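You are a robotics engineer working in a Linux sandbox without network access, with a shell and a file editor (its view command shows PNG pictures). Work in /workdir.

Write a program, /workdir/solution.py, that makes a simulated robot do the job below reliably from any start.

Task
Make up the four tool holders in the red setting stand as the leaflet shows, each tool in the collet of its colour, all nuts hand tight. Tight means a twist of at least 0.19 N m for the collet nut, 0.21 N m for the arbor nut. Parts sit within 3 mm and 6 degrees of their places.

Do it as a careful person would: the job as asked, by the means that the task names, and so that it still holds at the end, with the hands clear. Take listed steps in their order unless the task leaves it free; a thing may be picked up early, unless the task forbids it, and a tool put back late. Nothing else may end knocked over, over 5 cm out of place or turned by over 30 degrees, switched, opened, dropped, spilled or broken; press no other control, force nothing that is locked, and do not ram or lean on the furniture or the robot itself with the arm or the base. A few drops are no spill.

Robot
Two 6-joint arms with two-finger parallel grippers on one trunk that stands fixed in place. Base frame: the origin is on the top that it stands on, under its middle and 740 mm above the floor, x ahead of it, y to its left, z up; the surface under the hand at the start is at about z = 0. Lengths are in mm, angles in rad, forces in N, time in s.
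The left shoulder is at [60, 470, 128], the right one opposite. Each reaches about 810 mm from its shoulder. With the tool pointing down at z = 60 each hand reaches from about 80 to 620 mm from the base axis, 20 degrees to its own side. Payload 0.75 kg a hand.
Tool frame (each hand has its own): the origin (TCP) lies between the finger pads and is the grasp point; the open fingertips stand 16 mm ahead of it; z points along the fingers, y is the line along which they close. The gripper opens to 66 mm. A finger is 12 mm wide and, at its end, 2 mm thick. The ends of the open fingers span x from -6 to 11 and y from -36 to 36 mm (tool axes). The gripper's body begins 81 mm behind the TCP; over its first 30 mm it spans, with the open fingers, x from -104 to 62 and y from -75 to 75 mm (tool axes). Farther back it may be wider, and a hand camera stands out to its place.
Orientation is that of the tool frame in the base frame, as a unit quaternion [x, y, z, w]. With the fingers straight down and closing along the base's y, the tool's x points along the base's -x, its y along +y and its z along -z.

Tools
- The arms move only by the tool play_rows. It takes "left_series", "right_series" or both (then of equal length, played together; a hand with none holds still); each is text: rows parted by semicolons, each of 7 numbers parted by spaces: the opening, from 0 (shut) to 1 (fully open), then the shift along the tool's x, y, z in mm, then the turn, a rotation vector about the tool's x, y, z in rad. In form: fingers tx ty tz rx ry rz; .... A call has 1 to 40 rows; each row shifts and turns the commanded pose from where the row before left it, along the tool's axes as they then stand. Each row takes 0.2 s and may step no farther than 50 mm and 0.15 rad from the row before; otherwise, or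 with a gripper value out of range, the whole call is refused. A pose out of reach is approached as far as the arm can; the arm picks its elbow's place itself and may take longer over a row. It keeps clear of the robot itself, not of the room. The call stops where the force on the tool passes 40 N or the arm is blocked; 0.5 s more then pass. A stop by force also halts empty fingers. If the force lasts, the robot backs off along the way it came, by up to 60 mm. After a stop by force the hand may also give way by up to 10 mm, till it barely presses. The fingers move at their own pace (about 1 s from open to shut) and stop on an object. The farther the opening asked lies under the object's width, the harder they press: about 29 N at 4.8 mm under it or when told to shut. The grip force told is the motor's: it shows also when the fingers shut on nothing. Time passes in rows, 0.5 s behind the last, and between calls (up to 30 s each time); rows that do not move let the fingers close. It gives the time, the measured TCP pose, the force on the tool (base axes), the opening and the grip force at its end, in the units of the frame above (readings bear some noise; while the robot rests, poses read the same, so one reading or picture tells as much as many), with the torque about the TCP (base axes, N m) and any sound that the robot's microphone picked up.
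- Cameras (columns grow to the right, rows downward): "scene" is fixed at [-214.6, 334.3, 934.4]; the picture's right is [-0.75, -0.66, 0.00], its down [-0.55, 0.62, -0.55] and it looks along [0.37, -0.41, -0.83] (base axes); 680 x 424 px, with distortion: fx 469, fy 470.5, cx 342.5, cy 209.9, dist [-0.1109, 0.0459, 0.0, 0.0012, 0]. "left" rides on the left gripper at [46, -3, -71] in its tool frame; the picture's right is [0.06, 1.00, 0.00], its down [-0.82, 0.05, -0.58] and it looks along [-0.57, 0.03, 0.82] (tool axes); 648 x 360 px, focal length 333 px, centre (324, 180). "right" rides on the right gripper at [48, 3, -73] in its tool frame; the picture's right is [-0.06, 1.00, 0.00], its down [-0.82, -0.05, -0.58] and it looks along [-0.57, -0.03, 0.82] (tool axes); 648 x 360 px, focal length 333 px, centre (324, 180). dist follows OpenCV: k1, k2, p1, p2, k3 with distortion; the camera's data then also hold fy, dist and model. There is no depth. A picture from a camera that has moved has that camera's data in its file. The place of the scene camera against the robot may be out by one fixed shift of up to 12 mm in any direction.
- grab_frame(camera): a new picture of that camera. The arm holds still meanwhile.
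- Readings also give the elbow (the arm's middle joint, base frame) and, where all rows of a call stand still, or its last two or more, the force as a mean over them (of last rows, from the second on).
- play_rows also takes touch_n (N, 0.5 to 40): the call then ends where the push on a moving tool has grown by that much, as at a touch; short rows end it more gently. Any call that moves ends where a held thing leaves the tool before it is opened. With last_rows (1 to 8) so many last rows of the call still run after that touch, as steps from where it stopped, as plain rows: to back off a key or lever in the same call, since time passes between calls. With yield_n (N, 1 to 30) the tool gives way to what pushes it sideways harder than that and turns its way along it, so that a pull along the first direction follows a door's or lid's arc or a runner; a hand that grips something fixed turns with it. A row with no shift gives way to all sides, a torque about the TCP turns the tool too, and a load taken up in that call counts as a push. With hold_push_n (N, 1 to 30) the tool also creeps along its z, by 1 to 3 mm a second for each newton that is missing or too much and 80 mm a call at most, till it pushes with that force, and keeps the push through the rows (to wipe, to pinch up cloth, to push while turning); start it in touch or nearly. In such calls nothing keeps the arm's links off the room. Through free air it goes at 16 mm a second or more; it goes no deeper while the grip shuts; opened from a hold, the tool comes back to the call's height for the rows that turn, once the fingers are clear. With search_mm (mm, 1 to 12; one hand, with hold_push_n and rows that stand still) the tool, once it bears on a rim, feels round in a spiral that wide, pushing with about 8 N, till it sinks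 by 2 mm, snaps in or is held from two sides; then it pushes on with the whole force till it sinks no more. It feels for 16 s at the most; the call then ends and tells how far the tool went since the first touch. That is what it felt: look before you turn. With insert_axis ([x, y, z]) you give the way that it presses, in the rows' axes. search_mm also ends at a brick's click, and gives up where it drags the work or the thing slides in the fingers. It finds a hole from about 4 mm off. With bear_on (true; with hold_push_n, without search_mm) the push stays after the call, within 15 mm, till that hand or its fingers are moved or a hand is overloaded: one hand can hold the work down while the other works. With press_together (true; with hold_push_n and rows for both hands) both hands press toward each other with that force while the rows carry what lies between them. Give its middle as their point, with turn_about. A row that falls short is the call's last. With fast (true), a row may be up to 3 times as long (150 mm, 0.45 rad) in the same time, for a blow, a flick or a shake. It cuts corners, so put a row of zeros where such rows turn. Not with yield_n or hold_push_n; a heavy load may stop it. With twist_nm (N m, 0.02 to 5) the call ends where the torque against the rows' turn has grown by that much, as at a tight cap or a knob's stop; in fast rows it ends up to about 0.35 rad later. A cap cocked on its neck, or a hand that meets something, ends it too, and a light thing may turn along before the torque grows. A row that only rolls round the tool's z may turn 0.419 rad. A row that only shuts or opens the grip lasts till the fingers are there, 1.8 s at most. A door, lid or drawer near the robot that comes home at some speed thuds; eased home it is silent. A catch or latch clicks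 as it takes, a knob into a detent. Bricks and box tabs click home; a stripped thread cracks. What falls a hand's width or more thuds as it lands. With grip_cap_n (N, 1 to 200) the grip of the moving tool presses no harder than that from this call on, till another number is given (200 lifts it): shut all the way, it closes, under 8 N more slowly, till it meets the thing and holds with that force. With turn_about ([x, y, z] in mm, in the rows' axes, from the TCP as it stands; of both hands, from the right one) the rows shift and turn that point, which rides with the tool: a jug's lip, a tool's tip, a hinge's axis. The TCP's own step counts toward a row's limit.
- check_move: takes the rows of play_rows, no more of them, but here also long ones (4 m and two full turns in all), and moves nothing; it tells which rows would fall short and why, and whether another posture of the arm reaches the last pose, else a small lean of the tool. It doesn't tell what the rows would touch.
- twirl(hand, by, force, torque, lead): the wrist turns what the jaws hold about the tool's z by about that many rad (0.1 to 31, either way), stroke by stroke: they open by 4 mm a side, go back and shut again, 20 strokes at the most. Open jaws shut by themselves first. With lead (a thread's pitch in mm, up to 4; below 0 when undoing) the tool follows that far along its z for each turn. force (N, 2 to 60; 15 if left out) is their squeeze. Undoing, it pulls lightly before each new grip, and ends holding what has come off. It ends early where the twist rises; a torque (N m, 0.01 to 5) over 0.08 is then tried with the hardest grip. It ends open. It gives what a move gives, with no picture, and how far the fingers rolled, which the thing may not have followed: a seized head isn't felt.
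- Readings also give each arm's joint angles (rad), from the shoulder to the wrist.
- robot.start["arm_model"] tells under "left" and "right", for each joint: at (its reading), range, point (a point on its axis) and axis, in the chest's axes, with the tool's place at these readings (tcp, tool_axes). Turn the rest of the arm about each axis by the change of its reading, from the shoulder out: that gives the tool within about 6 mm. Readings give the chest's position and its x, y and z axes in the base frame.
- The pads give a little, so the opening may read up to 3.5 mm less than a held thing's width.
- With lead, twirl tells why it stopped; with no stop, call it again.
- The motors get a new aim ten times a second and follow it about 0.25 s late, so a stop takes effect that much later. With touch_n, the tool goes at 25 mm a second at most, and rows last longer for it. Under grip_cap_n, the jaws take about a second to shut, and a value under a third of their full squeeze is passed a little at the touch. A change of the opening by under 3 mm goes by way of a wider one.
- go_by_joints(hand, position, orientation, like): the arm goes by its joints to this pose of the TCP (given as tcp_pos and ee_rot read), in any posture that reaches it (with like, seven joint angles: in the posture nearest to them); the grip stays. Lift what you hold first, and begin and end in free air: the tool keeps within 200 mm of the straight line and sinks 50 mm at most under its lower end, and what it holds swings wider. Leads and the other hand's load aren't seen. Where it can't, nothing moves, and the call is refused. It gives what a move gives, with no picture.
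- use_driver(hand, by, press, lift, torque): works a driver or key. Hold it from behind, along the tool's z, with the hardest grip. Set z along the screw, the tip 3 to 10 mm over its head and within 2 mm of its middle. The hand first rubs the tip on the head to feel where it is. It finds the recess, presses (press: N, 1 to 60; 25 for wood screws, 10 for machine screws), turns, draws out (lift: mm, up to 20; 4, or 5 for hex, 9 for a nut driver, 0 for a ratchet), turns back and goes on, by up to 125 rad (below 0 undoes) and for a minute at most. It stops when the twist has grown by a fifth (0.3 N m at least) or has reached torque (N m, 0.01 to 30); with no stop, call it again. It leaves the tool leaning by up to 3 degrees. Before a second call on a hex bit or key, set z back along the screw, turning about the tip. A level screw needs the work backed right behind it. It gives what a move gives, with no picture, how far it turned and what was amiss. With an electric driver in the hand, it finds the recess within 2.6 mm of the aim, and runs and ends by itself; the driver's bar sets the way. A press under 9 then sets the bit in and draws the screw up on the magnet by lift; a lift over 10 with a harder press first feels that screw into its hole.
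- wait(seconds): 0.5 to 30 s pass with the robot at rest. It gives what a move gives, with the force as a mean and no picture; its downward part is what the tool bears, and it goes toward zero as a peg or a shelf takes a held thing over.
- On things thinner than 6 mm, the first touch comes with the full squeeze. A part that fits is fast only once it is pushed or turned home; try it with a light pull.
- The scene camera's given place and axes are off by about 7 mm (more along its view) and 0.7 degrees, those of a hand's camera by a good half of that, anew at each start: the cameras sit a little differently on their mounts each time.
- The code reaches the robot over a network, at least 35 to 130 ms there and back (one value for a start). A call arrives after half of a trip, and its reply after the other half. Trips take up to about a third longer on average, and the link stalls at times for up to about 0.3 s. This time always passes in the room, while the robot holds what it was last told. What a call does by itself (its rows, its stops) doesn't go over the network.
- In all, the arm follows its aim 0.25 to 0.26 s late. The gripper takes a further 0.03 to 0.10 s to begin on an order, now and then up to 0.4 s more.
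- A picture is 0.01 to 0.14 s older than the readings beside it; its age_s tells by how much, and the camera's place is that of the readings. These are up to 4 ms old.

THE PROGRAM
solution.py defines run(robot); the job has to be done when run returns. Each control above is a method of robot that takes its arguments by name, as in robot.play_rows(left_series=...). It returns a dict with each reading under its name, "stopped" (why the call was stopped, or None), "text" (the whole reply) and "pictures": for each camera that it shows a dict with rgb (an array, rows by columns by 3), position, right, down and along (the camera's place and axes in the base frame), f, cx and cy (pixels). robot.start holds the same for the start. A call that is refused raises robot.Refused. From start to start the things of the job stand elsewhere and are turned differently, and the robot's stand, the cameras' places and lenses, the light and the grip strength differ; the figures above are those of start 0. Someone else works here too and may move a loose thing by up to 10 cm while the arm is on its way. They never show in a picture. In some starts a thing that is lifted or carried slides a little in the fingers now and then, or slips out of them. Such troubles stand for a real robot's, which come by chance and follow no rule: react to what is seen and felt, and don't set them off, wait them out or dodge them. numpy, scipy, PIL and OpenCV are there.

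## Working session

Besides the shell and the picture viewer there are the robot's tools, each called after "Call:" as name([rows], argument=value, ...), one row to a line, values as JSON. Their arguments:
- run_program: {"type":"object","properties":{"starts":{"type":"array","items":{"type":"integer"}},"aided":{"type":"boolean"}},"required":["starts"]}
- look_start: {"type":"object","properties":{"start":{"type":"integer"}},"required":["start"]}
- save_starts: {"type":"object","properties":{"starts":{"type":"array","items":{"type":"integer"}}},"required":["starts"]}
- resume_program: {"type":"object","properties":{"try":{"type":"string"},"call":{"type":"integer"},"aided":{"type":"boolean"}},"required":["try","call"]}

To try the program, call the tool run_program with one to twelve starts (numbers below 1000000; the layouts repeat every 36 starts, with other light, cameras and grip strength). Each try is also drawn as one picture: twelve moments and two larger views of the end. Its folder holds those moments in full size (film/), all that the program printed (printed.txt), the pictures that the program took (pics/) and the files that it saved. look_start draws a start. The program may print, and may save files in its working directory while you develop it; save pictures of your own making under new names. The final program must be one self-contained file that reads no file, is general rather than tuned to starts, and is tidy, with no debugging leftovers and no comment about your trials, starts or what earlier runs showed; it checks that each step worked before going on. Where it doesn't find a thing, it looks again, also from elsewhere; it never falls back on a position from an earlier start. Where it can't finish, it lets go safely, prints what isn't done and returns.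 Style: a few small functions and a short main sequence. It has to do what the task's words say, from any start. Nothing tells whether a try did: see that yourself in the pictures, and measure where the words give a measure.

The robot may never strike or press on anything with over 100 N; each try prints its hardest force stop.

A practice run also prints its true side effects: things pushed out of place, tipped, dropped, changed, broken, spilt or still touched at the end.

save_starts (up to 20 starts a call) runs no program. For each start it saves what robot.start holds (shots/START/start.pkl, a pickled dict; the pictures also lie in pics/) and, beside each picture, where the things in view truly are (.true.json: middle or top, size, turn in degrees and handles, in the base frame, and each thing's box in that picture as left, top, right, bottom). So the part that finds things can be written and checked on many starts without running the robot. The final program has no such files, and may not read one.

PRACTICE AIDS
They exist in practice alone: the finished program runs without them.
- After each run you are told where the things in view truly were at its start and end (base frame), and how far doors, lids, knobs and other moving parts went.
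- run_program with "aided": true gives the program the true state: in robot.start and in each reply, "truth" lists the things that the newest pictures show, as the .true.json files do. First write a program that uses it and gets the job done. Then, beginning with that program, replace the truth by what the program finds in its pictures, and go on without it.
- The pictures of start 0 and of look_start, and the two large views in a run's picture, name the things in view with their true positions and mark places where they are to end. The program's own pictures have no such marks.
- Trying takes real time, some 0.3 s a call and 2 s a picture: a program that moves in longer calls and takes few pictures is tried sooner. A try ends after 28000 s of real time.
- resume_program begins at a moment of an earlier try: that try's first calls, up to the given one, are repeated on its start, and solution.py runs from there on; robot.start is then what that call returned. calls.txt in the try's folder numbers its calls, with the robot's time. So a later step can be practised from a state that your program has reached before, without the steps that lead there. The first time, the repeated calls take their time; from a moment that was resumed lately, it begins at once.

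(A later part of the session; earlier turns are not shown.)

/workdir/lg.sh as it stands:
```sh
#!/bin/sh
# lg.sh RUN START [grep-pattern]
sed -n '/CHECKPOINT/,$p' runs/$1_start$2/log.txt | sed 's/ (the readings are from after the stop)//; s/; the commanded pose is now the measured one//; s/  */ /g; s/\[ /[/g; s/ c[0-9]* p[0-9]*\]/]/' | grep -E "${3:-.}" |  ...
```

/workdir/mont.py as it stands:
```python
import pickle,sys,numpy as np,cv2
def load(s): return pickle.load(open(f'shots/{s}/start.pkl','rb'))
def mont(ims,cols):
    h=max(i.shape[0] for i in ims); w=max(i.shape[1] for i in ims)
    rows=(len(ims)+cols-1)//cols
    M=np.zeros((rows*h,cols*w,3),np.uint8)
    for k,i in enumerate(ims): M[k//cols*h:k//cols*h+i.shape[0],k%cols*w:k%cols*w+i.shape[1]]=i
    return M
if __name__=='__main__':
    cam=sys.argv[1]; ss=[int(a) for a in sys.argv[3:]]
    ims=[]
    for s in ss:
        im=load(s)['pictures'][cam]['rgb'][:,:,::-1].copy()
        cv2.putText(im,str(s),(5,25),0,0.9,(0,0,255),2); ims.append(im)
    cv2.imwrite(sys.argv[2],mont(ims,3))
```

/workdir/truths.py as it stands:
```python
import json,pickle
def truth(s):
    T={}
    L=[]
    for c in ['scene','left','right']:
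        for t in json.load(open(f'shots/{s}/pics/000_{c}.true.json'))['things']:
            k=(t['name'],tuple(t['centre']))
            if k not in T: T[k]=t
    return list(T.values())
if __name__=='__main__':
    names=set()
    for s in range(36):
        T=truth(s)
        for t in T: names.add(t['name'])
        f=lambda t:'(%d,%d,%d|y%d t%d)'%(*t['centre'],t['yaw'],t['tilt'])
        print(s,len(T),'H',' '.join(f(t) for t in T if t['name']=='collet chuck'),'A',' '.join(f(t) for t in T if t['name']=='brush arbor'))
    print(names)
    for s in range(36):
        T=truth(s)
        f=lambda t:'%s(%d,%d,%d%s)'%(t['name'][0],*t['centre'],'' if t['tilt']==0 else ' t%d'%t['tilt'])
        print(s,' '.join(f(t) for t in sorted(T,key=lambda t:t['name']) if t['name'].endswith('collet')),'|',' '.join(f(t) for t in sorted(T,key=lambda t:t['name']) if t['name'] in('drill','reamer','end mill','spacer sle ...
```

```bash
cd /workdir && for s in 21 25; do echo == $s; grep -v CHECK runs/028_start$s/log.txt | tail -12 | cut -c1-250; ls runs/028_start$s; done; echo; grep -v CHECK runs/028_start25/log.txt | grep -B22 -A25 "cannot be given" | sed 's/ (the readings are from after the stop)//; s/; the commanded pose is now the measured one//; s/  */ /g' | cut -c1-200
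```

```text
== 21
[1983.6 c1900 p212] settle 6 [0.48 0.11 0.25]
[1984.8 c1901 p212] gripped arbor nut right h 20 tilt 0 gap 30.1
[1991.2 c1904 p212]   CALL play_rows ['twist_nm'] stopped stopped in row 24 (right hand): the torque grew by the amount asked; the commanded pose is now the measured one |  F[-0.3, -0.3, -0.5] T[0.03, 0.03, -0.3] gap 30.2
[1991.2 c1904 p212] stroke, wound 5.93 True [-1.06  0.91 18.76] gap 30.2
[1992.9 c1906 p212]   released [-1.4   1.13 18.92]
[1996.6 c1909 p212] settle 1 [-0.5  -0.15 -1.08]
[1997.8 c1910 p212] gripped arbor nut right h 20 tilt 0 gap 30.6
[2006.7 c1919 p212] tighten [0.   0.08 0.23 0.24 0.18 0.02 0.25 0.39 0.4  0.48] gap 30.0
[2012.9 c1928 p213] look arbor nut pic [212] match 0.70 [-0.34  0.02 -0.85] at [297.88 -94.86 156.15] [-0.  0.  1.]
[2012.9 c1928 p213] SEAT arbor nut [ 0.78 -0.72 -0.85] tilt 0.3
[2012.9 c1928 p213] DONE arbor nut 3
[2016.5 c1931 p213] END cpu 260 rss 387
cal.pkl
calls.txt
ck_survey.pkl
film
film.png
held.txt
log.txt
mov.pkl
pics
printed.txt
solution.py
v
== 25
[1717.1 c1725 p190] settle 8 [ 0.93  0.6  -0.78]
[1718.1 c1726 p190] gripped arbor nut right h 20 tilt 0 gap 31.2
[1724.5 c1729 p190]   CALL play_rows ['twist_nm'] stopped stopped in row 24 (right hand): the torque grew by the amount asked; the commanded pose is now the measured one |  F[-0.5, -1.1, -0.1] T[0.14, -0.02, -0.1] gap 30.4
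[1724.5 c1729 p190] stroke, wound 5.97 True [ 1.01 -1.16 17.05] gap 30.4
[1726.2 c1731 p190]   released [ 0.69 -1.67 17.2 ]
[1730.7 c1736 p190] settle 2 [-0.07  0.51 -0.63]
[1731.7 c1737 p190] gripped arbor nut right h 20 tilt 0 gap 30.3
[1745.0 c1751 p190] tighten [0.   0.18 0.3  0.33 0.27 0.27 0.2  0.34 0.25 0.23 0.29 0.33 0.3  0.2  0.56] gap 29.1
[1750.8 c1760 p191] look arbor nut pic [190] match 0.64 [-0.63  0.4   0.  ] at [289.94 -97.38 157.  ] [-0.01  0.    1.  ]
[1750.8 c1760 p191] SEAT arbor nut [-0.93 -0.15  0.  ] tilt 0.7
[1750.8 c1760 p191] DONE arbor nut 3
[1754.1 c1763 p191] END cpu 214 rss 848
cal.pkl
calls.txt
ck_survey.pkl
film
film.png
held.txt
log.txt
mov.pkl
pics
printed.txt
solution.py
v

[ 511.9 c449 p76] look chuck pic [75] match 0.55 [-0.95 0.15 -0.86] at [289.81 72.99 90.14] [-0.01 0.01 1. ]
[ 513.9 c451 p76] settle 1 [-0.5 -0.1 -0.56]
[ 516.1 c455 p76] settle 2 [-1.18 -0.76 0.62]
[ 517.1 c456 p76] gripped chuck left h 44 tilt 0 gap 31.3
[ 522.2 c457 p76] CALL play_rows ['twist_nm', 'hold_push_n'] stopped stopped in row 23 (left hand): the torque grew by the amount asked | F[0.6, -0.6, 0.7] T[0.03, 0.01, 0.34] gap 32.1
[ 524.1 c459 p76] keyed, released [ 1.13 -1.58 39.61]
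[ 528.8 c466 p77] look chuck pic [76] match 0.53 [ 1.8 -0.43 -0.06] at [291.63 72.35 83.93] [-0.01 -0.02 1. ]
[ 528.8 c466 p77] TRUE collet chuck [295.0, 72.0, 77.0] yaw -91.0 tilt 0 [14.0, 140.0]
[ 528.8 c466 p77] SEAT chuck [ 0.78 -0.41 -0.07] tilt 1.1
[ 528.8 c466 p77] DONE chuck 1
[ 539.9 c470 p78] look chuck pic [77] match 0.36 [ 1.32 0.07 -0.14] at [166.84 344.07 22.36] [ 0.45 0.89 -0.01]
[ 539.9 c470 p78] TRUE collet chuck [167.0, 338.0, 22.0] yaw 63.0 tilt 90 [0.0, 43.0]
[ 539.9 c470 p78] PLAN chuck cost 23.1 take 8.8 from [163.59 337.59 22.39] to [112.75 160. 22.75] [-1. 0. 0.]
[ 547.0 c474 p79] look chuck pic [78] match 0.55 [-0.59 0.75 0.05] at [166.25 344.83 22.39] [ 0.45 0.89 -0.01]
[ 547.0 c474 p79] look chuck pic [77, 78] match 0.46 [-0.65 0.47 -0.19] at [166.18 344.55 22.25] [0.45 0.89 0.01]
[ 548.2 c476 p79] settle 1 [-0.56 0.33 -0.89]
[ 549.6 c478 p79] settle 1 [-0.58 1.06 -1.3 ]
[ 550.8 c479 p79] gripped chuck left h -16 tilt 120 gap 27.2
[ 552.6 c482 p80] wider 0.23 -> 0.51
[ 552.6 c482 p80] load chuck pic 79 share 0.51 gap 26.5 [ 0.27 37.05 0.14 -7.36 0.07 -0.45]
[ 552.6 c482 p80] believed [165.84 341.79 80.16] tilt 126.8
[ 552.6 c482 p80] TRUE collet chuck [169.0, 340.0, 80.0] yaw -116.0 tilt 122 [28.0, 131.0]
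[ 552.6 c482 p80] TROUBLE the chuck cannot be given as it is held
[ 561.3 c485 p80] TROUBLE in recover there is no place for the chuck
[ 584.9 c520 p80] SEARCH chuck
[ 587.0 c524 p81] follow up chuck 0.42 [130.48 155.8 24.13]
[ 605.9 c538 p83] found chuck 0.41 [122.97 139.81 18.85] [0.46 0.86 0.23]
[ 613.1 c542 p84] look chuck pic [83] match 0.40 [-0.33 0.39 1.16] at [126.02 146.41 21.65] [0.46 0.86 0.23]
[ 613.1 c542 p84] TRUE collet chuck [126.0, 140.0, 19.0] yaw 62.0 tilt 77 [-16.0, 55.0]
[ 613.1 c542 p84] PLAN chuck cost 3.4 take 1.9 from [122.65 140.2 20. ] to [290.84 157.76 99. ] [0. 0. 1.]
[ 617.4 c546 p85] look chuck pic [83, 84] match 0.44 [-0.4 0.21 0.34] at [125.58 146.62 22.05] [0.46 0.86 0.24]
[ 618.6 c548 p85] settle 1 [ 0.63 0.32 -0.9 ]
[ 620.0 c550 p85] settle 1 [ 0.02 1.34 -1.24]
[ 621.6 c551 p85] gripped chuck left h 10 tilt -40 gap 44.9
[ 623.4 c554 p86] load chuck pic 85 share 0.52 gap 44.9 [ 0.08 -0.12 0.06 -0.27 0.17 1.4 ]
[ 623.4 c554 p86] believed [122.74 135.89 79.4 ] tilt 76.9
[ 623.4 c554 p86] TRUE collet chuck [127.0, 137.0, 79.0] yaw 61.0 tilt 77 [44.0, 114.0]
[ 631.1 c558 p87] load chuck pic 86 share 0.86 gap 44.9 [ 0.11 -0.8 0.09 -0.14 0.09 0.02]
[ 631.1 c558 p87] believed [289.57 159.44 165.77] tilt 0.2
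[ 631.1 c558 p87] TRUE collet chuck [293.0, 159.0, 166.0] yaw 165.0 tilt 1 [103.0, 230.0]
[ 631.1 c558 p87] target share 0.00 [0. 0. 0.]
[ 632.4 c560 p87] settle 1 [-0.75 0.07 -0.33]
[ 633.8 c562 p87] settle 1 [-0.09 0.69 -0.16]
[ 633.8 c563 p88] load chuck pic 87 share 0.87 gap 44.9 [ 0.02 0.01 0.02 -0. -0.01 0.01]
[ 633.8 c563 p88] believed [290.82 158.31 131.58] tilt 0.1
[ 633.8 c563 p88] TRUE collet chuck [295.0, 157.0, 132.0] yaw 165.0 tilt 1 [69.0, 195.0]
[ 635.8 c565 p88] settle 1 [ 0.8 -0.1 0.28]
[ 635.8 c565 p88] put at [ 0.8 -0.11 0.28]
```

```bash
cd /workdir && ./lg.sh 028 31 . 220 | grep -v CHECK | sed -n 1,75p; cat t62.py | head -30; cat t74.py
```

```text
[179.8] look chuck pic [32] match 0.52 [0.95 0.97 1.15] at [386.96 347.53 22.48] [1. 0.1 -0.01]
[179.8] look chuck pic [32] match 0.10 [1.26 -3.73 1.12] at [407.2 344.52 22.25] [-1. -0.1 0.01]
[179.8] look arbor pic [32] match 0.38 [0.94 1.07 1.13] at [386.96 347.53 22.48] [1. 0.1 -0.01]
[179.8] look arbor pic [32] match 0.30 [0.82 1.03 1.14] at [406.76 349.34 22.25] [-1. -0.09 0.01]
[182.0] look chuck pic [33] match 0.44 [0.44 1.56 1.38] at [360.92 442.97 22.33] [-0.93 -0.37 -0. ]
[182.0] look chuck pic [33] match 0.21 [1.34 0.94 1.1 ] at [343.28 434.82 22.24] [0.92 0.4 0.03]
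[182.0] look arbor pic [33] match 0.33 [0.56 2.38 1.8 ] at [361.12 443.56 23.03] [-0.93 -0.35 -0.04]
[182.0] look arbor pic [33] match 0.20 [3.41 -2.23 1.39] at [345.35 431.68 22.25] [0.93 0.36 0.01]
[186.7] look chuck pic [34] match 0.45 [0.51 -0.54 1.76] at [193.36 164.1 22.31] [0.34 0.94 -0. ]
[186.7] look chuck pic [34] match 0.20 [0.82 -0.33 2.66] at [200.31 183.18 22.71] [-0.34 -0.94 -0.02]
[186.7] look arbor pic [34] match 0.30 [0.66 -0.66 1.92] at [193.45 164. 22.4 ] [0.34 0.94 -0.01]
[186.7] look arbor pic [34] match 0.22 [0.64 -0.89 1.93] at [200.3 182.55 22.25] [-0.36 -0.93 0.01]
[189.1] look chuck pic [35] match 0.33 [1.05 -0.6 1.64] at [443.05 118.32 23.23] [0.11 0.99 -0. ]
[189.1] look chuck pic [35] match 0.21 [3.57 -0.65 1.13] at [448.25 138.1 22.44] [-0.11 -0.99 -0.01]
[189.1] look arbor pic [35] match 0.40 [1.53 -0.79 0.94] at [443.61 118.12 22.58] [0.13 0.99 -0.02]
[189.1] look arbor pic [35] match 0.18 [-2.07 -0.45 0.88] at [442.34 138.32 22.25] [-0.1 -0.99 0.02]
[189.1] holder arbor lead 0.07 [444.44 124.72 22.47]
[189.1] holder chuck lead -0.11 [367.65 445.68 22.36]
[189.1] holder chuck lead -0.13 [379.75 346.83 22.57]
[189.1] holder chuck lead -0.15 [190.92 157.27 22.33]
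[189.1] SEARCH end mill
[189.1] follow up end mill 0.11 [451.67 -344.08 55.1 ]
[203.7] found end mill 0.43 [451.01 -343.59 49.71] [0. 0. 1.]
[227.4] look arbor pic [38] match 0.37 [-0.9 -0.22 -0.12] at [442.72 117.9 22.4 ] [0.12 0.99 -0.01]
[227.4] TRUE brush arbor [445.0, 124.0, 22.0] yaw -97.0 tilt 90 [0.0, 43.0]
[227.4] PLAN arbor cost 16.5 take 7.4 from [443.54 124.5 22.35] to [292.43 24.01 99. ] [0. 0. 1.]
[234.5] look arbor pic [39] match 0.51 [-2.32 -0.4 0.53] at [440.42 117.51 22.92] [0.12 0.99 -0.01]
[234.5] look arbor pic [38, 39] match 0.30 [-0.07 0.03 0.08] at [442.66 117.93 22.46] [0.12 0.99 -0. ]
[236.6] settle 2 [-0.31 0.42 -1.43]
[238.9] settle 2 [-0.13 0.83 -0.22]
[240.8] gripped arbor left h 10 tilt -60 gap 45.1
[242.6] load arbor pic 40 share 0.64 gap 45.1 [-0.02 0.03 -0.21 -1.34 -0.42 -0.41]
[242.6] believed [446.77 121.51 81.42] tilt 90.8
[242.6] TRUE brush arbor [450.0, 122.0, 79.0] yaw -108.0 tilt 91 [57.0, 102.0]
[251.4] load arbor pic 41 share 0.65 gap 45.1 [-0.01 -0.15 -0.02 -0.03 0. 0.08]
[251.4] believed [292.21 24.64 176.87] tilt 0.5
[251.4] TRUE brush arbor [297.0, 24.0, 177.0] yaw -149.0 tilt 1 [100.0, 255.0]
[251.4] target share 0.40 [-1.16 -1.04 0.11]
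[252.7] settle 1 [0.31 -0.74 2.25]
[254.1] settle 1 [0.67 -0.82 1.47]
[254.1] load arbor pic 42 share 0.68 gap 45.1 [-0.02 0.01 -0.03 0. -0. -0. ]
[254.1] believed [291.84 22.5 147.24] tilt 0.2
[254.1] TRUE brush arbor [296.0, 22.0, 148.0] yaw -150.0 tilt 1 [70.0, 225.0]
[257.1] settle 2 [0.89 -1.12 0.49]
[257.1] put at [-0.17 -2.11 0.54]
[257.1] TRUE brush arbor [296.0, 21.0, 106.0] yaw -149.0 tilt 0 [29.0, 184.0]
[258.8] let go [0.87 -2.21 2.37]
[269.7] look arbor pic [43] match 0.46 [0.71 1.13 1.68] at [293.15 25.13 92.68] [-0. 0. 1.]
[269.7] TRUE brush arbor [296.0, 23.0, 99.0] yaw -149.0 tilt 0 [22.0, 176.0]
[269.7] PLAN arbor cost 1.8 take 1.1 from [293.14 25.15 99.33] to [292.65 -145.99 99. ] [0. 0. 1.]
[274.0] look arbor pic [44] match 0.00 [-0.19 0.51 -2. ] at [292.96 25.67 90.69] [-0. -0. 1.]
[275.4] look arbor pic [45] match 0.50 [0.2 0.9 -1.54] at [293.32 26. 91.15] [0. 0.01 1. ]
[275.4] TRUE brush arbor [296.0, 23.0, 99.0] yaw -149.0 tilt 0 [22.0, 176.0]
[275.4] TROUBLE the arbor does not show from above
[281.9] look arbor pic [46] match 0.49 [-0.53 0.05 -1.34] at [292.8 26.06 89.81] [0. 0.01 1. ]
[281.9] TRUE brush arbor [296.0, 23.0, 99.0] yaw -149.0 tilt 0 [22.0, 176.0]
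[281.9] PLAN arbor cost 1.8 take 1.2 from [292.82 26.1 96.46] to [292.65 -145.99 99. ] [0. 0. 1.]
[283.9] look arbor pic [47] match 0.00 [0.38 0.06 -0.16] at [293.16 26.15 89.65] [0.01 0. 1. ]
[285.2] look arbor pic [48] match 0.49 [0.75 -0.44 1.77] at [293.57 25.66 91.58] [0. -0. 1.]
[285.2] TRUE brush arbor [296.0, 23.0, 99.0] yaw -149.0 tilt 0 [22.0, 176.0]
[285.2] TROUBLE the arbor does not show from above
[291.9] look arbor pic [49] match 0.48 [-0.17 0.59 -1.33] at [293.38 26.2 90.25] [0. 0.01 1. ]
[291.9] TRUE brush arbor [296.0, 23.0, 99.0] yaw -149.0 tilt 0 [22.0, 176.0]
[291.9] PLAN arbor cost 1.9 take 1.2 from [293.4 26.24 96.9 ] to [292.65 -145.99 99. ] [0. 0. 1.]
[294.4] look arbor pic [50] match 0.00 [-0.33 -0.41 -1.6 ] at [293.06 25.83 88.65] [0. -0. 1.]
[295.7] look arbor pic [51] match 0.49 [0.53 0.22 -0.63] at [293.88 26.38 89.62] [0.01 0.01 1. ]
[295.7] TRUE brush arbor [296.0, 23.0, 99.0] yaw -149.0 tilt 0 [22.0, 176.0]
[295.7] TROUBLE the arbor does not show from above
[302.5] look arbor pic [52] match 0.49 [-0.49 -0.33 0.23] at [293.4 26.07 89.85] [0.01 0.01 1. ]
[302.5] TRUE brush arbor [296.0, 23.0, 99.0] yaw -149.0 tilt 0 [22.0, 176.0]
[302.5] PLAN arbor cost 1.9 take 1.2 from [293.44 26.13 96.5 ] to [292.65 -145.99 99. ] [0. 0. 1.]
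[304.7] look arbor pic [53] match 0.00 [-0.54 -0.29 -1.09] at [292.87 25.83 88.76] [0. 0. 1.]
[306.1] look arbor pic [54] match 0.50 [-0.09 -0.03 1.13] at [293.34 26.08 90.98] [0. 0. 1.]
[306.1] TRUE brush arbor [296.0, 23.0, 99.0] yaw -149.0 tilt 0 [22.0, 176.0]
[306.1] TROUBLE the arbor does not show from above
import sys,cv2
from mont import mont
ims=[]
for spec in sys.argv[1:]:
    run,ns=spec.split(':')
    for n in map(int,ns.split(',')):
        im=cv2.imread('runs/%s/v/%03d.png'%(run,n)); cv2.putText(im,'%s %d'%(run[9:],n),(5,25),0,0.8,(0,0,255),2); ims.append(im)
cv2.imwrite('tmp/a.png',mont(ims,3 if len(ims)>4 else 2))
from t36 import *
cell,sv,views=cached('027_start28')
t=Thing('green collet',KINDS['green collet'].solid,pointing(np.array([192.5,-551,10.3]),unit(np.array([.89,-.45,.08]))))
ims=[]
for n in (123,126,129,131):
    v=views[n]; s,m=fitted([v],t,cell.around(),resting_doubt(t),NEAR_WINDOWS); print(n,m,s.centre,s.axis)
    ims.append(crop(v,draw(v,[s]),s,330,R=60))
cv2.imwrite('tmp/a.png',np.hstack(ims))
print(cell.board, carried(inverse(cell.board),t.centre[None]))
```

```bash
cd /workdir && cat t36.py off.py | head -90; python t62.py 028_start31:44,45
```

```text
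from off import *
import lib,sys
lib.dbg=lambda *a:None
def prep(run):
    cell,views=open_run(run)
    n=int(re.search(r' p(\d+)\] CHECKPOINT',open('runs/%s/log.txt'%run).read())[1]) if run>'012' else len(views)
    views=[v for v in views[:n] if v.gap>60]; note_fixtures(cell,views); return cell,views
if __name__=='__main__':
  for run in sys.argv[1:]:
    cell,views=prep(run); T=[t for t in true_things(int(run.split('start')[1])%36) if t.name in HOLDERS]
    for name in HOLDERS:
        F=candidates(cell,views,KINDS[name])
        def lab(t):
            d=min([(length(t.centre-o.centre),i) for i,o in enumerate(T)]); o=T[d[1]]; return '%s%d:%.0f'%(o.name[0],d[1],d[0]) if d[0]<40 else 'x'
        print(run,name,*['%.2f(%s)'%(m,lab(t)) for t,m in F[:7]])
def cached(run):
    f='tmp/fix_%s.pkl'%run
    cell,views=open_run(run)
    m=re.search(r' p(\d+)\] CHECKPOINT',open('runs/%s/log.txt'%run).read()); n=int(m[1]) if m and run>'012' else len(views)
    sv=[v for v in views[:n] if v.gap>60]
    if not os.path.exists(f):
        note_fixtures(cell,sv); pickle.dump((cell.board,cell.slabs,[t.pose for t in cell.sockets],[t.pose for t in cell.rack_pots]),open(f,'wb'))
    cell.board,cell.slabs,a,b=pickle.load(open(f,'rb')); cell.sockets=[Thing("socket",socket(6),p) for p in a]; cell.rack_pots=[Thing('rack',RACK_POT,p) for p in b]; cell.surveyed=True
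    return cell,sv,views
import pickle,glob,re,os,time
from lib import *
from mont import load,mont
from truths import truth
np.set_printoptions(suppress=True,precision=2,linewidth=200)
def open_run(run):
    s=int(run.split('start')[1]); d='runs/'+run
    class R: start=load(s%36)
    cell=Cell(R); err,st,sg,greys=pickle.load(open(d+'/cal.pkl','rb')); views=[]; cell.set_stand(st)
    arms={a.side:a for a in cell.arms}
    P=[pickle.load(open(f,'rb')) for f in sorted(glob.glob(d+'/v/*.pkl'))]
    for p in P: a=arms[p['side']]; a.built_mount,a.built_shoulder=p['built_mount'],p['shoulder']
    for a,e,g in zip(cell.arms,err,greys): a.set_errors(e); a.lens.grey=g
    cell.sightings=[(arms[x[0]],)+tuple(x[1:]) for x in sg]
    for i,p in enumerate(P):
        v=View(arms[p['side']],cv2.imread(d+'/v/%03d.png'%i)[...,::-1].copy(),p['reading'],p['gap']); v.n=i; v.info=p; views.append(v)
    return cell,views
NM={'collet chuck':'chuck','brush arbor':'arbor','spacer sleeve':'spacer','deburring brush':'brush','brush washer':'washer'}
def true_thing(t):
    so=KINDS[NM.get(t['name'],t['name'])].solid; a,b=np.radians([t['yaw'],t['tilt']]); ax=np.array([np.cos(a)*np.sin(b),np.sin(a)*np.sin(b),np.cos(b)])
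    return Thing(NM.get(t['name'],t['name']),so,pointing(np.array(t['centre'])-so.middle*ax,ax))
def true_things(s): return [true_thing(t) for t in truth(s) if NM.get(t['name'],t['name']) in KINDS]
def draw(view,things,others=(),im=None,col=(0,255,0)):
    im=view.rgb[...,::-1].copy() if im is None else im
    for t in things:
        p,_,_=visible_edges(view,[t],[o for o in others if o is not t])
        for u in view.project(p): im[int(round(u[1])),int(round(u[0]))]=col
    return im
def crop(view,im,thing,size=200,R=None):
    c=view.project(thing.centre); r=(R or thing.solid.bound*1.25)*332.6/length(thing.centre-view.eye); k=size/2/r
    return cv2.warpAffine(im,np.array([[k,0,size/2-k*c[0]],[0,k,size/2-k*c[1]]]),(size,size),flags=cv2.INTER_CUBIC)
```

View /workdir/tmp/a.png

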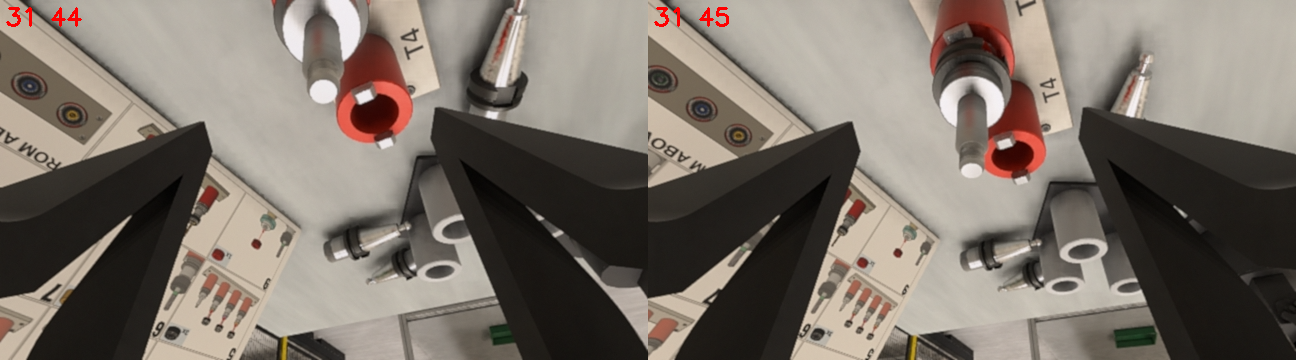

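```bash
cd /workdir && ./lg.sh 028 30 "INJECT|PLAN|TROUBLE|gripped|found|TRUE collet nut|left the tool|SEARCH" 200 | grep -A60 "INJECTED DROP collet nut" | head -70; cat t59.py
```

```text
[949.5] INJECTED DROP collet nut [335.67 -312.83 456.34]
[951.8] TROUBLE the right arm was stopped on its way
[956.1] SEARCH collet nut
[967.6] found collet nut 0.53 [440.83 -278.37 34.1 ] [0. 0. -1.]
[975.4] TRUE collet nut [376.0, -461.0, 35.0] yaw -55.0 tilt 0 [24.0, 46.0]
[975.4] PLAN collet nut cost 3.0 take 0.0 from [375.27 -459.8 34.65] to [170. 0. 0.] [0. 0. 1.]
[986.6] gripped collet nut right h 20 tilt 0 gap 42.2
[988.4] TRUE collet nut [375.0, -461.0, 89.0] yaw -55.0 tilt 0 [78.0, 100.0]
[995.8] TRUE collet nut [166.0, -3.0, 54.0] yaw 21.0 tilt 1 [42.0, 65.0]
[1003.7] TRUE collet nut [172.0, -2.0, 11.0] yaw 21.0 tilt 0 [0.0, 23.0]
[1020.3] TRUE collet nut [172.0, -3.0, 11.0] yaw 21.0 tilt 0 [0.0, 22.0]
[1020.3] PLAN collet nut cost 0.0 take 0.0 from [172.22 -1.95 10.43] to [294.51 59.12 137. ] [0. 0. 1.]
[1027.6] gripped collet nut left h 20 tilt 0 gap 42.1
[1029.4] TRUE collet nut [171.0, -4.0, 65.0] yaw 21.0 tilt 0 [54.0, 76.0]
[1038.3] TRUE collet nut [297.0, 52.0, 239.0] yaw 157.0 tilt 0 [228.0, 250.0]
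[1046.1] TRUE collet nut [295.0, 57.0, 148.0] yaw 141.0 tilt 0 [137.0, 159.0]
[1054.0] TRUE collet nut [295.0, 58.0, 147.0] yaw -132.0 tilt 0 [136.0, 158.0]
[1059.8] gripped collet nut left h 20 tilt 0 gap 41.6
[1068.9] TRUE collet nut [295.0, 58.0, 146.0] yaw -91.0 tilt 0 [135.0, 157.0]
[1075.4] gripped collet nut left h 20 tilt 0 gap 41.3
[1084.1] TRUE collet nut [295.0, 58.0, 144.0] yaw -51.0 tilt 0 [133.0, 155.0]
[1090.0] gripped collet nut left h 20 tilt 0 gap 42.2
[1098.9] TRUE collet nut [295.0, 58.0, 143.0] yaw -11.0 tilt 0 [132.0, 154.0]
[1105.6] gripped collet nut left h 20 tilt 0 gap 41.9
[1112.7] TRUE collet nut [295.0, 58.0, 142.0] yaw 146.0 tilt 0 [131.0, 153.0]
[1117.8] gripped collet nut left h 20 tilt 0 gap 41.2
[1123.3] TRUE collet nut [295.0, 58.0, 142.0] yaw 141.0 tilt 0 [131.0, 153.0]
[1127.5] TRUE collet nut [295.0, 58.0, 142.0] yaw 141.0 tilt 0 [131.0, 153.0]
[1137.2] TRUE collet nut [332.0, -302.0, 35.0] yaw 162.0 tilt 0 [24.0, 46.0]
[1137.2] PLAN collet nut cost 0.2 take 0.1 from [332.97 -299.92 34.34] to [294.48 -25.88 137. ] [0. 0. 1.]
[1145.4] gripped collet nut right h 20 tilt 0 gap 42.4
[1147.2] TRUE collet nut [332.0, -302.0, 88.0] yaw 162.0 tilt 0 [77.0, 99.0]
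[1152.5] TRUE collet nut [296.0, -22.0, 236.0] yaw -70.0 tilt 1 [225.0, 247.0]
[1163.8] TRUE collet nut [295.0, -28.0, 148.0] yaw -70.0 tilt 0 [137.0, 159.0]
[1173.2] TRUE collet nut [295.0, -28.0, 147.0] yaw -1.0 tilt 0 [136.0, 158.0]
[1179.8] gripped collet nut right h 20 tilt 0 gap 41.0
[1189.3] TRUE collet nut [295.0, -28.0, 146.0] yaw 39.0 tilt 0 [135.0, 157.0]
[1195.8] gripped collet nut right h 20 tilt 0 gap 42.3
[1204.7] TRUE collet nut [295.0, -28.0, 144.0] yaw 79.0 tilt 0 [133.0, 155.0]
[1212.0] gripped collet nut right h 20 tilt 0 gap 41.6
[1220.7] TRUE collet nut [295.0, -28.0, 143.0] yaw 121.0 tilt 0 [132.0, 154.0]
[1227.4] gripped collet nut right h 20 tilt 0 gap 41.6
[1234.7] TRUE collet nut [295.0, -28.0, 142.0] yaw -70.0 tilt 0 [131.0, 153.0]
[1241.2] gripped collet nut right h 20 tilt 0 gap 42.0
[1248.5] TRUE collet nut [295.0, -27.0, 142.0] yaw -73.0 tilt 0 [131.0, 153.0]
[1256.7] TRUE collet nut [295.0, -27.0, 142.0] yaw -73.0 tilt 0 [131.0, 153.0]
[1262.5] TRUE collet nut [441.0, -281.0, 35.0] yaw -69.0 tilt 180 [24.0, 46.0]
[1262.5] PLAN collet nut cost 81.6 take 9.4 from [440.85 -278.65 34.32] to [127.64 7.64 21.25] [-0.71 -0.71 0. ]
[1271.6] gripped collet nut right h 8 tilt -125 gap 41.4
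[1273.4] TRUE collet nut [441.0, -282.0, 91.0] yaw -70.0 tilt 179 [79.0, 102.0]
[1285.1] TRUE collet nut [118.0, -4.0, 62.0] yaw 135.0 tilt 90 [32.0, 92.0]
[1290.7] TRUE collet nut [120.0, -1.0, 21.0] yaw 136.0 tilt 91 [-9.0, 52.0]
[1297.1] TRUE collet nut [118.0, 2.0, 22.0] yaw 135.0 tilt 90 [-9.0, 52.0]
[1297.1] PLAN collet nut cost 81.8 take 9.4 from [117.02 2.82 21.43] to [127.64 7.64 21.25] [-0.71 -0.71 0. ]
[1316.7] gripped collet nut left h 8 tilt -125 gap 41.8
[1318.6] TRUE collet nut [117.0, 0.0, 77.0] yaw 136.0 tilt 90 [46.0, 107.0]
[1319.6] TRUE collet nut [119.0, -2.0, 67.0] yaw 134.0 tilt 90 [37.0, 97.0]
[1323.4] TRUE collet nut [121.0, -2.0, 22.0] yaw 135.0 tilt 90 [-8.0, 53.0]
[1339.8] TRUE collet nut [122.0, -3.0, 22.0] yaw 135.0 tilt 90 [-9.0, 52.0]
[1339.8] PLAN collet nut cost 81.8 take 9.7 from [121.76 -1.11 21.71] to [127.64 7.64 21.25] [-0.71 -0.71 0. ]
[1349.3] gripped collet nut right h 8 tilt -125 gap 41.0
# planner on fallen parts
from t36 import *
import multiprocessing as mp, collections
def one(run):
    cell,sv,_=cached(run); rng=np.random.default_rng(int(run.split('start')[1])); out=[]
    T=true_things(int(run.split('start')[1])%36)
    for name,slope in [('drill',0),('reamer',0),('end mill',0),('blue collet',8),('blue collet',-90),('collet nut',0),('collet nut',-90),('spacer',0),('brush',0),('arbor nut',0),('washer',0)]:
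        k=[j[0] for j in LEAFLET].index(name); cell.things=[]
        for n,p in LEAFLET[:k]:
            t=Thing(n,KINDS[n].solid,cell.pots[p].pose@shift(SEATED[n]*UP)); t.fitted=True; cell.things.append(t)
        later={j[0] for j in LEAFLET[k+1:]}-{name}; cell.things+=[t for t in T if t.name in later]; H=cell.heights(); so=KINDS[name].solid
        for _ in range(5):
            while True:
                c=np.r_[rng.uniform([100,-450],[480,350]),0]; a=rng.uniform(0,6.3); s=np.radians(slope)
                t=Thing(name,so,pointing(c,[np.cos(s)*np.cos(a),np.cos(s)*np.sin(a),np.sin(s)])@shift(-so.middle*UP)); t.pose=shift((cell.support(c)-t.underside()-0.5)*UP)@t.pose
                if H.clearance(t.skin()[None]+1.5*UP)[0]>=0 and len(set(cell.on_board(t.skin())))==1: break
            cell.things.append(t); cost,take,where=plan_move(cell,t,cell.pots[LEAFLET[k][1]]); cell.things.remove(t)
            out.append((name,slope,cost,t.centre,t.axis,run))
    return out
if __name__=='__main__':
    with mp.Pool(2) as P: R=sum(P.map(one,['023_start%d'%s for s in (9,13,14,15,16,17)],1),[])
    for key in dict.fromkeys(r[:2] for r in R):
        own=[r for r in R if r[:2]==key]; c=np.array([r[2] for r in own]); print(key,'no way',np.isinf(c).sum(),'of',len(c),'far',(c>43).sum()-np.isinf(c).sum(),'median',np.median(c).round(1),[(r[5][9:],r[3].round()) for r in own if np.isinf(r[2])][:4])
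```

```bash
cd /workdir && cat src/b_solids.py
```

```text
# ---------------------------------------------------------------- shapes

# Look of each material: hue and its tolerance (degrees), range of saturation, range of brightness (table = 1).
MATERIALS = {
    "any": (0, 999, -1, 9, -1, 99),
    "steel": (0, 999, -1, 9, -1, 99),
    "dark": (0, 999, -1, 9, -1, 0.55),
    "white": (0, 999, -1, 0.2, 0.6, 99),
    "red": (4, 14, 0.45, 9, 0.15, 99),
    "wood": (32, 10, 0.22, 0.6, 0.5, 99),
    "yellow": (51, 14, 0.45, 9, 0.45, 99),
    "brass": (40, 15, 0.5, 9, 0.2, 99),
    "green": (115, 45, 0.28, 9, 0.15, 99),
    "teal": (180, 14, 0.25, 9, 0.15, 99),
    "blue": (224, 18, 0.3, 9, 0.15, 99),
}
NAMES = list(MATERIALS)
LOOKS = np.array(list(MATERIALS.values()), np.float32)


class Solid:
    """A turned part. Its outline lists (radius, height, material from there on): outward, up and back in."""

    def __init__(self, *outline):
        self.start = np.array([corner[:2] for corner in outline], float)
        step = np.roll(self.start, -1, 0) - self.start
        self.size = length(step)
        self.way = unit(step)
        self.normal = self.way[:, ::-1] * [1, -1]
        self.offset = (self.normal * self.start).sum(1)
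        self.material = np.array([NAMES.index(corner[2]) for corner in outline])
        self.radius, self.top = self.start.max(0)
        self.bottom = self.start[:, 1].min()
        self.middle = (self.top + self.bottom) / 2
        self.bound = np.hypot(self.radius, self.top - self.middle)
        self.skin = self.surface(2.0)

    def surface(self, step):
        """Points spread over the surface."""
        rings = np.vstack([a + span(0, size, step)[:, None] * way for a, way, size in zip(self.start, self.way, self.size)])
        points = [(r * np.cos(a), r * np.sin(a), h) for r, h in rings for a in circle(int(2 * np.pi * r / step) + 1)]
        return np.array(points)

    def holds(self, points):
        """Whether points lie well inside the material."""
        inside = cv2.erode(cv2.fillPoly(np.zeros((200, 64), np.uint8), [np.round(self.start + [0, 80]).astype(np.int32)], 1), np.ones((5, 5)))
        return inside[np.clip(points[:, Z] + 80.5, 0, 199).astype(int), np.minimum(length(points[:, :2]) + 0.5, 63).astype(int)] > 0

    def cast(self, eye, rays):
        """Distance to the surface along unit rays (infinite for a miss) and the stretch of the outline that is hit."""
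        out, up = self.normal.T
        a, b, c = (rays[:, :2] ** 2).sum(1)[:, None], rays[:, :2] @ eye[:2, None], eye[:2] @ eye[:2]
        u, v = self.offset - up * eye[2], up * rays[:, 2:]
        root = out ** 2 * (b * b - a * c) + 2 * b * u * v + a * u * u + c * v * v
        reach = -(out ** 2 * b + u * v + out * np.sqrt(np.abs(root))) / (out ** 2 * a - v * v + 1e-15)
        r = np.sqrt(np.abs(a * reach ** 2 + 2 * b * reach + c)) - self.start[:, 0]
        h = eye[2] + reach * rays[:, 2:] - self.start[:, 1]
        along = r * self.way[:, 0] + h * self.way[:, 1]
        hit = (root >= -1e-9) & (reach > 0) & (np.abs(r * out + h * up) < 0.01) & (along >= 0) & (along <= self.size)
        reach = np.where(hit, reach, np.inf)
        return reach.min(1), reach.argmin(1)

    def edges(self, eye, step):
        """Points on rims and contours as seen from the eye, their tangents and the two stretches that meet there."""
        points, tangents, stretches = [], [], []
        for i, ((r, h), (out, up), way) in enumerate(zip(self.start, self.normal, self.way)):
            if r > 0:
                a = circle(int(np.clip(2 * np.pi * r / step, 12, 64)))
                points.append(np.c_[r * np.cos(a), r * np.sin(a), h + 0 * a])
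                tangents.append(np.c_[-np.sin(a), np.cos(a), 0 * a])
                stretches.append(np.tile([i, (i - 1) % len(self.start)], (len(a), 1)))
            cosine = (self.offset[i] - up * eye[2]) / (out * length(eye[:2]) + 1e-9)
            if out > 0.3 and abs(cosine) < 1:
                count = int(np.clip(self.size[i] / step, 1, 16))
                line = self.start[i] + (np.arange(count)[:, None] + 0.5) / count * self.size[i] * way
                for a in np.arctan2(eye[1], eye[0]) + np.array([-1, 1]) * np.arccos(cosine):
                    points.append(line[:, [0, 0, 1]] * [np.cos(a), np.sin(a), 1])
                    tangents.append(np.tile(way[[0, 0, 1]] * [np.cos(a), np.sin(a), 1], (count, 1)))
                    stretches.append(np.full((count, 2), i))
        return np.vstack(points), np.vstack(tangents), np.vstack(stretches)


def ring(inner, outer, height, wall, face):
    """A ring; its radii are given at the bottom and at the top."""
    return Solid((inner[0], 0, face), (outer[0], 0, wall), (outer[1], height, face), (inner[1], height, wall))


def holder(*nose):
    """A steep-taper holder; its origin lies on the face of the flange that rests on the pot."""
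    return Solid((0, -70, "steel"), (4, -70, "steel"), (5.5, -67, "steel"), (5.5, -63, "steel"), (3.5, -61, "steel"),
                 (3.5, -53, "steel"), (8, -53, "steel"), (16.1, 0, "dark"), (22.75, 0, "dark"), (22.75, 19.9, "dark"),
                 *[(r, h, "steel") for r, h in nose])


def collet(bore, colour):
    return Solid((bore, 0, "steel"), (9.3, 0, "steel"), (12.3, 21, colour), (12.5, 21, colour), (12.5, 30.8, colour),
                 (9.8, 30.8, colour), (9.5, 33.8, colour), (bore + 1.1, 33.8, colour), (bore, 32.5, colour), (bore, 21, "steel"))


BAND = 43.5, 51.3


def cutter(radius, height, colour, flutes="steel"):
    """A cutter: its shank, a coloured band and the flutes."""
    return Solid((0, 0, "steel"), (radius, 0, "steel"), (radius, BAND[0], colour), (radius, BAND[1], "steel"),
                 (radius, 53, flutes), (radius, height, "steel"), (0, height, "steel"))


def socket(radius):
    """The wood around a hole in the board, made for a cutter of some radius."""
    return ring((radius + 0.7,) * 2, (20, 20), 16, "any", "any")


POT = Solid((8, 13, "red"), (26.66, 13, "red"), (26.66, 83.4, "red"), (26.06, 84, "red"), (17.08, 84, "red"))
POT_PITCH = 85.0
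CHUCK = holder((16, 19.9), (16, 43.5), (15.55, 55.5), (13.55, 55.5), (9.7, 34.2), (0, 34.2))
ARBOR = holder((17.9, 19.9), (17.9, 34.2), (8, 34.2), (8, 71.6), (5.8, 71.6), (5.8, 83.3), (0, 83.3))
COLLET_NUT = Solid((16, 0, "dark"), (21.25, 0, "dark"), (21.25, 16, "dark"), (19.6, 17.7, "dark"), (19.15, 21.6, "dark"),
                   (11, 21.6, "dark"), (11, 16.3, "dark"), (16, 16.3, "dark"))
BRUSH = Solid((9.05, 0, "steel"), (15.5, 0, "teal"), (27.3, 0.5, "any"), (27.4, 12.5, "teal"), (15.5, 14.2, "steel"), (9.1, 14.2, "steel"))
RACK_POT = Solid((8, 10, "any"), (26.5, 10, "any"), (26.5, 80, "white"), (17.3, 80, "any"))
RACK_PITCH = 90.0


class Kind:
    """A kind of part. Its mark is the material that it is sought by; the mark's middle lies at some height of its axis."""

    def __init__(self, name, solid, count, mark, mark_height):
        self.name, self.solid, self.count, self.mark, self.mark_height = name, solid, count, mark, mark_height
        self.edge_points, self.tangents, self.face_points, self.signs = map(np.float32, zip(*map(self.aspect, span(0.02, 3.12, 0.2))))

    def aspect(self, lean, count=40):
        """The part as seen at an angle to its axis: edge points, their tangents, and points on (+) and off (-) its mark."""
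        eye = np.array([300 * np.sin(lean), 0, 300 * np.cos(lean) + self.mark_height])
        points, tangents, _ = self.solid.edges(eye, 3.0)
        seen = self.solid.cast(eye, unit(points - eye))[0] > length(points - eye) - 1.5
        edges = spread(np.c_[points, tangents][seen], count)
        faces = np.vstack([self.solid.skin, self.solid.skin * [1.3, 1.3, 1]])
        reach, stretch = self.solid.cast(eye, unit(faces - eye))
        seen = reach > length(faces - eye) - 1
        marked = np.isfinite(reach) & (self.solid.material[stretch] == NAMES.index(self.mark))
        on = faces[seen & marked] if np.any(seen & marked) else self.mark_height * UP[None]
        faces = np.vstack([spread(on, 12), spread(faces[seen & ~marked], 12)])
        return edges[:, :3] - self.mark_height * UP, edges[:, 3:], faces - self.mark_height * UP, np.repeat([1 / 12, -1 / 12], 12)


KINDS = {kind.name: kind for kind in [
    Kind("brush", BRUSH, 1, "teal", 12),
    Kind("arbor nut", ring((7.2, 6.35), (15.2, 15.55), 13.8, "red", "red"), 1, "red", 10),
    Kind("yellow collet", collet(4.3, "yellow"), 1, "yellow", 28),
    Kind("blue collet", collet(5.3, "blue"), 1, "blue", 28),
    Kind("green collet", collet(6.3, "green"), 1, "green", 28),
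    Kind("collet nut", COLLET_NUT, 3, "dark", 14),
    Kind("washer", ring((8.6, 8.3), (17.7, 17.9), 9, "steel", "white"), 1, "white", 8),
    Kind("spacer", ring((8.7, 9.1), (15.05, 14.6), 15.9, "brass", "steel"), 1, "brass", 10),
    Kind("reamer", cutter(5, 100, "blue"), 1, "blue", 47),
    Kind("end mill", cutter(6, 83, "green"), 1, "green", 47),
    Kind("drill", cutter(4, 95, "yellow", "brass"), 1, "yellow", 47),
    Kind("arbor", ARBOR, 1, "dark", 10),
    Kind("chuck", CHUCK, 3, "dark", 10),
]}
HOLDERS, NUTS = ("chuck", "arbor"), ("collet nut", "arbor nut")
EITHER_WAY_UP = ("spacer", "brush", "washer", "arbor nut")
COLLETS, CUTTERS = ("yellow collet", "blue collet", "green collet"), ("drill", "reamer", "end mill")

# Heights of the parts' origins over the table: when fitted, and when the fingers let go of them or begin to screw.
SEATED = {**dict.fromkeys(HOLDERS, 84), **dict.fromkeys(COLLETS + CUTTERS, 118),
          "collet nut": 131, "spacer": 118, "brush": 134, "washer": 148, "arbor nut": 157}
LET_GO = {**SEATED, **dict.fromkeys(HOLDERS, 99), **dict.fromkeys(COLLETS, 125), "collet nut": 137, "arbor nut": 165}
KEY_HEIGHT = 7.0
WEIGHTS = {"chuck": 5.5, "arbor": 6.0, "collet nut": 1.2}


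class Thing:
    """A solid at a pose. A part notes whether it is fitted and turned home, a nut also the turns that it is wound on."""

    def __init__(self, name, solid, pose):
        self.name, self.solid, self.pose = name, solid, pose
        self.fitted = self.turned = False
        self.wound = 0.0

    @property
    def centre(self):
        return place(self.pose) + self.solid.middle * self.axis

    @property
    def axis(self):
        return self.pose[:3, Z]

    def at(self, pose):
        return Thing(self.name, self.solid, pose)

    def skin(self):
        return carried(self.pose, self.solid.skin)

    def top(self):
        return self.skin()[:, Z].max()

    def underside(self):
        return self.skin()[:, Z].min()

    @property
    def mark(self):
        return place(self.pose) + KINDS[self.name].mark_height * self.axis

    @property
    def foot(self):
        """The point of the axis that enters first."""
        return place(self.pose) + self.solid.bottom * self.axis


def overlap(thing, others):
    """Whether a thing takes up room that another one has."""
    for other in others:
        if length(other.centre - thing.centre) < thing.solid.bound + other.solid.bound:
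            between = inverse(other.pose) @ thing.pose
            inside = other.solid.holds(carried(between, thing.solid.skin)), thing.solid.holds(carried(inverse(between), other.solid.skin))
            alike = other.solid is thing.solid or other.name in HOLDERS and thing.name in HOLDERS
            if max(map(np.mean, inside)) > 0.08 or alike and length(other.centre - thing.centre) < max(15, 1.2 * thing.solid.radius):
                return True
    return False


def first_hits(things, eye, rays):
    """For each ray: distance, number of the thing (-1 for none), stretch and material of the first surface."""
    reach = np.full(len(rays), np.inf)
    which, stretch, material = np.full(len(rays), -1), np.full(len(rays), -1), np.zeros(len(rays), int)
    for number, thing in enumerate(things):
        offset = thing.centre - eye
        near = np.flatnonzero(offset @ offset - np.maximum(rays @ offset, 0) ** 2 < thing.solid.bound ** 2)
        if len(near):
            turn = thing.pose[:3, :3]
            distance, hit = thing.solid.cast((eye - place(thing.pose)) @ turn, rays[near] @ turn)
            nearer = distance < reach[near]
            near, hit = near[nearer], hit[nearer]
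            reach[near], which[near], stretch[near], material[near] = distance[nearer], number, hit, thing.solid.material[hit]
    return reach, which, stretch, material
```

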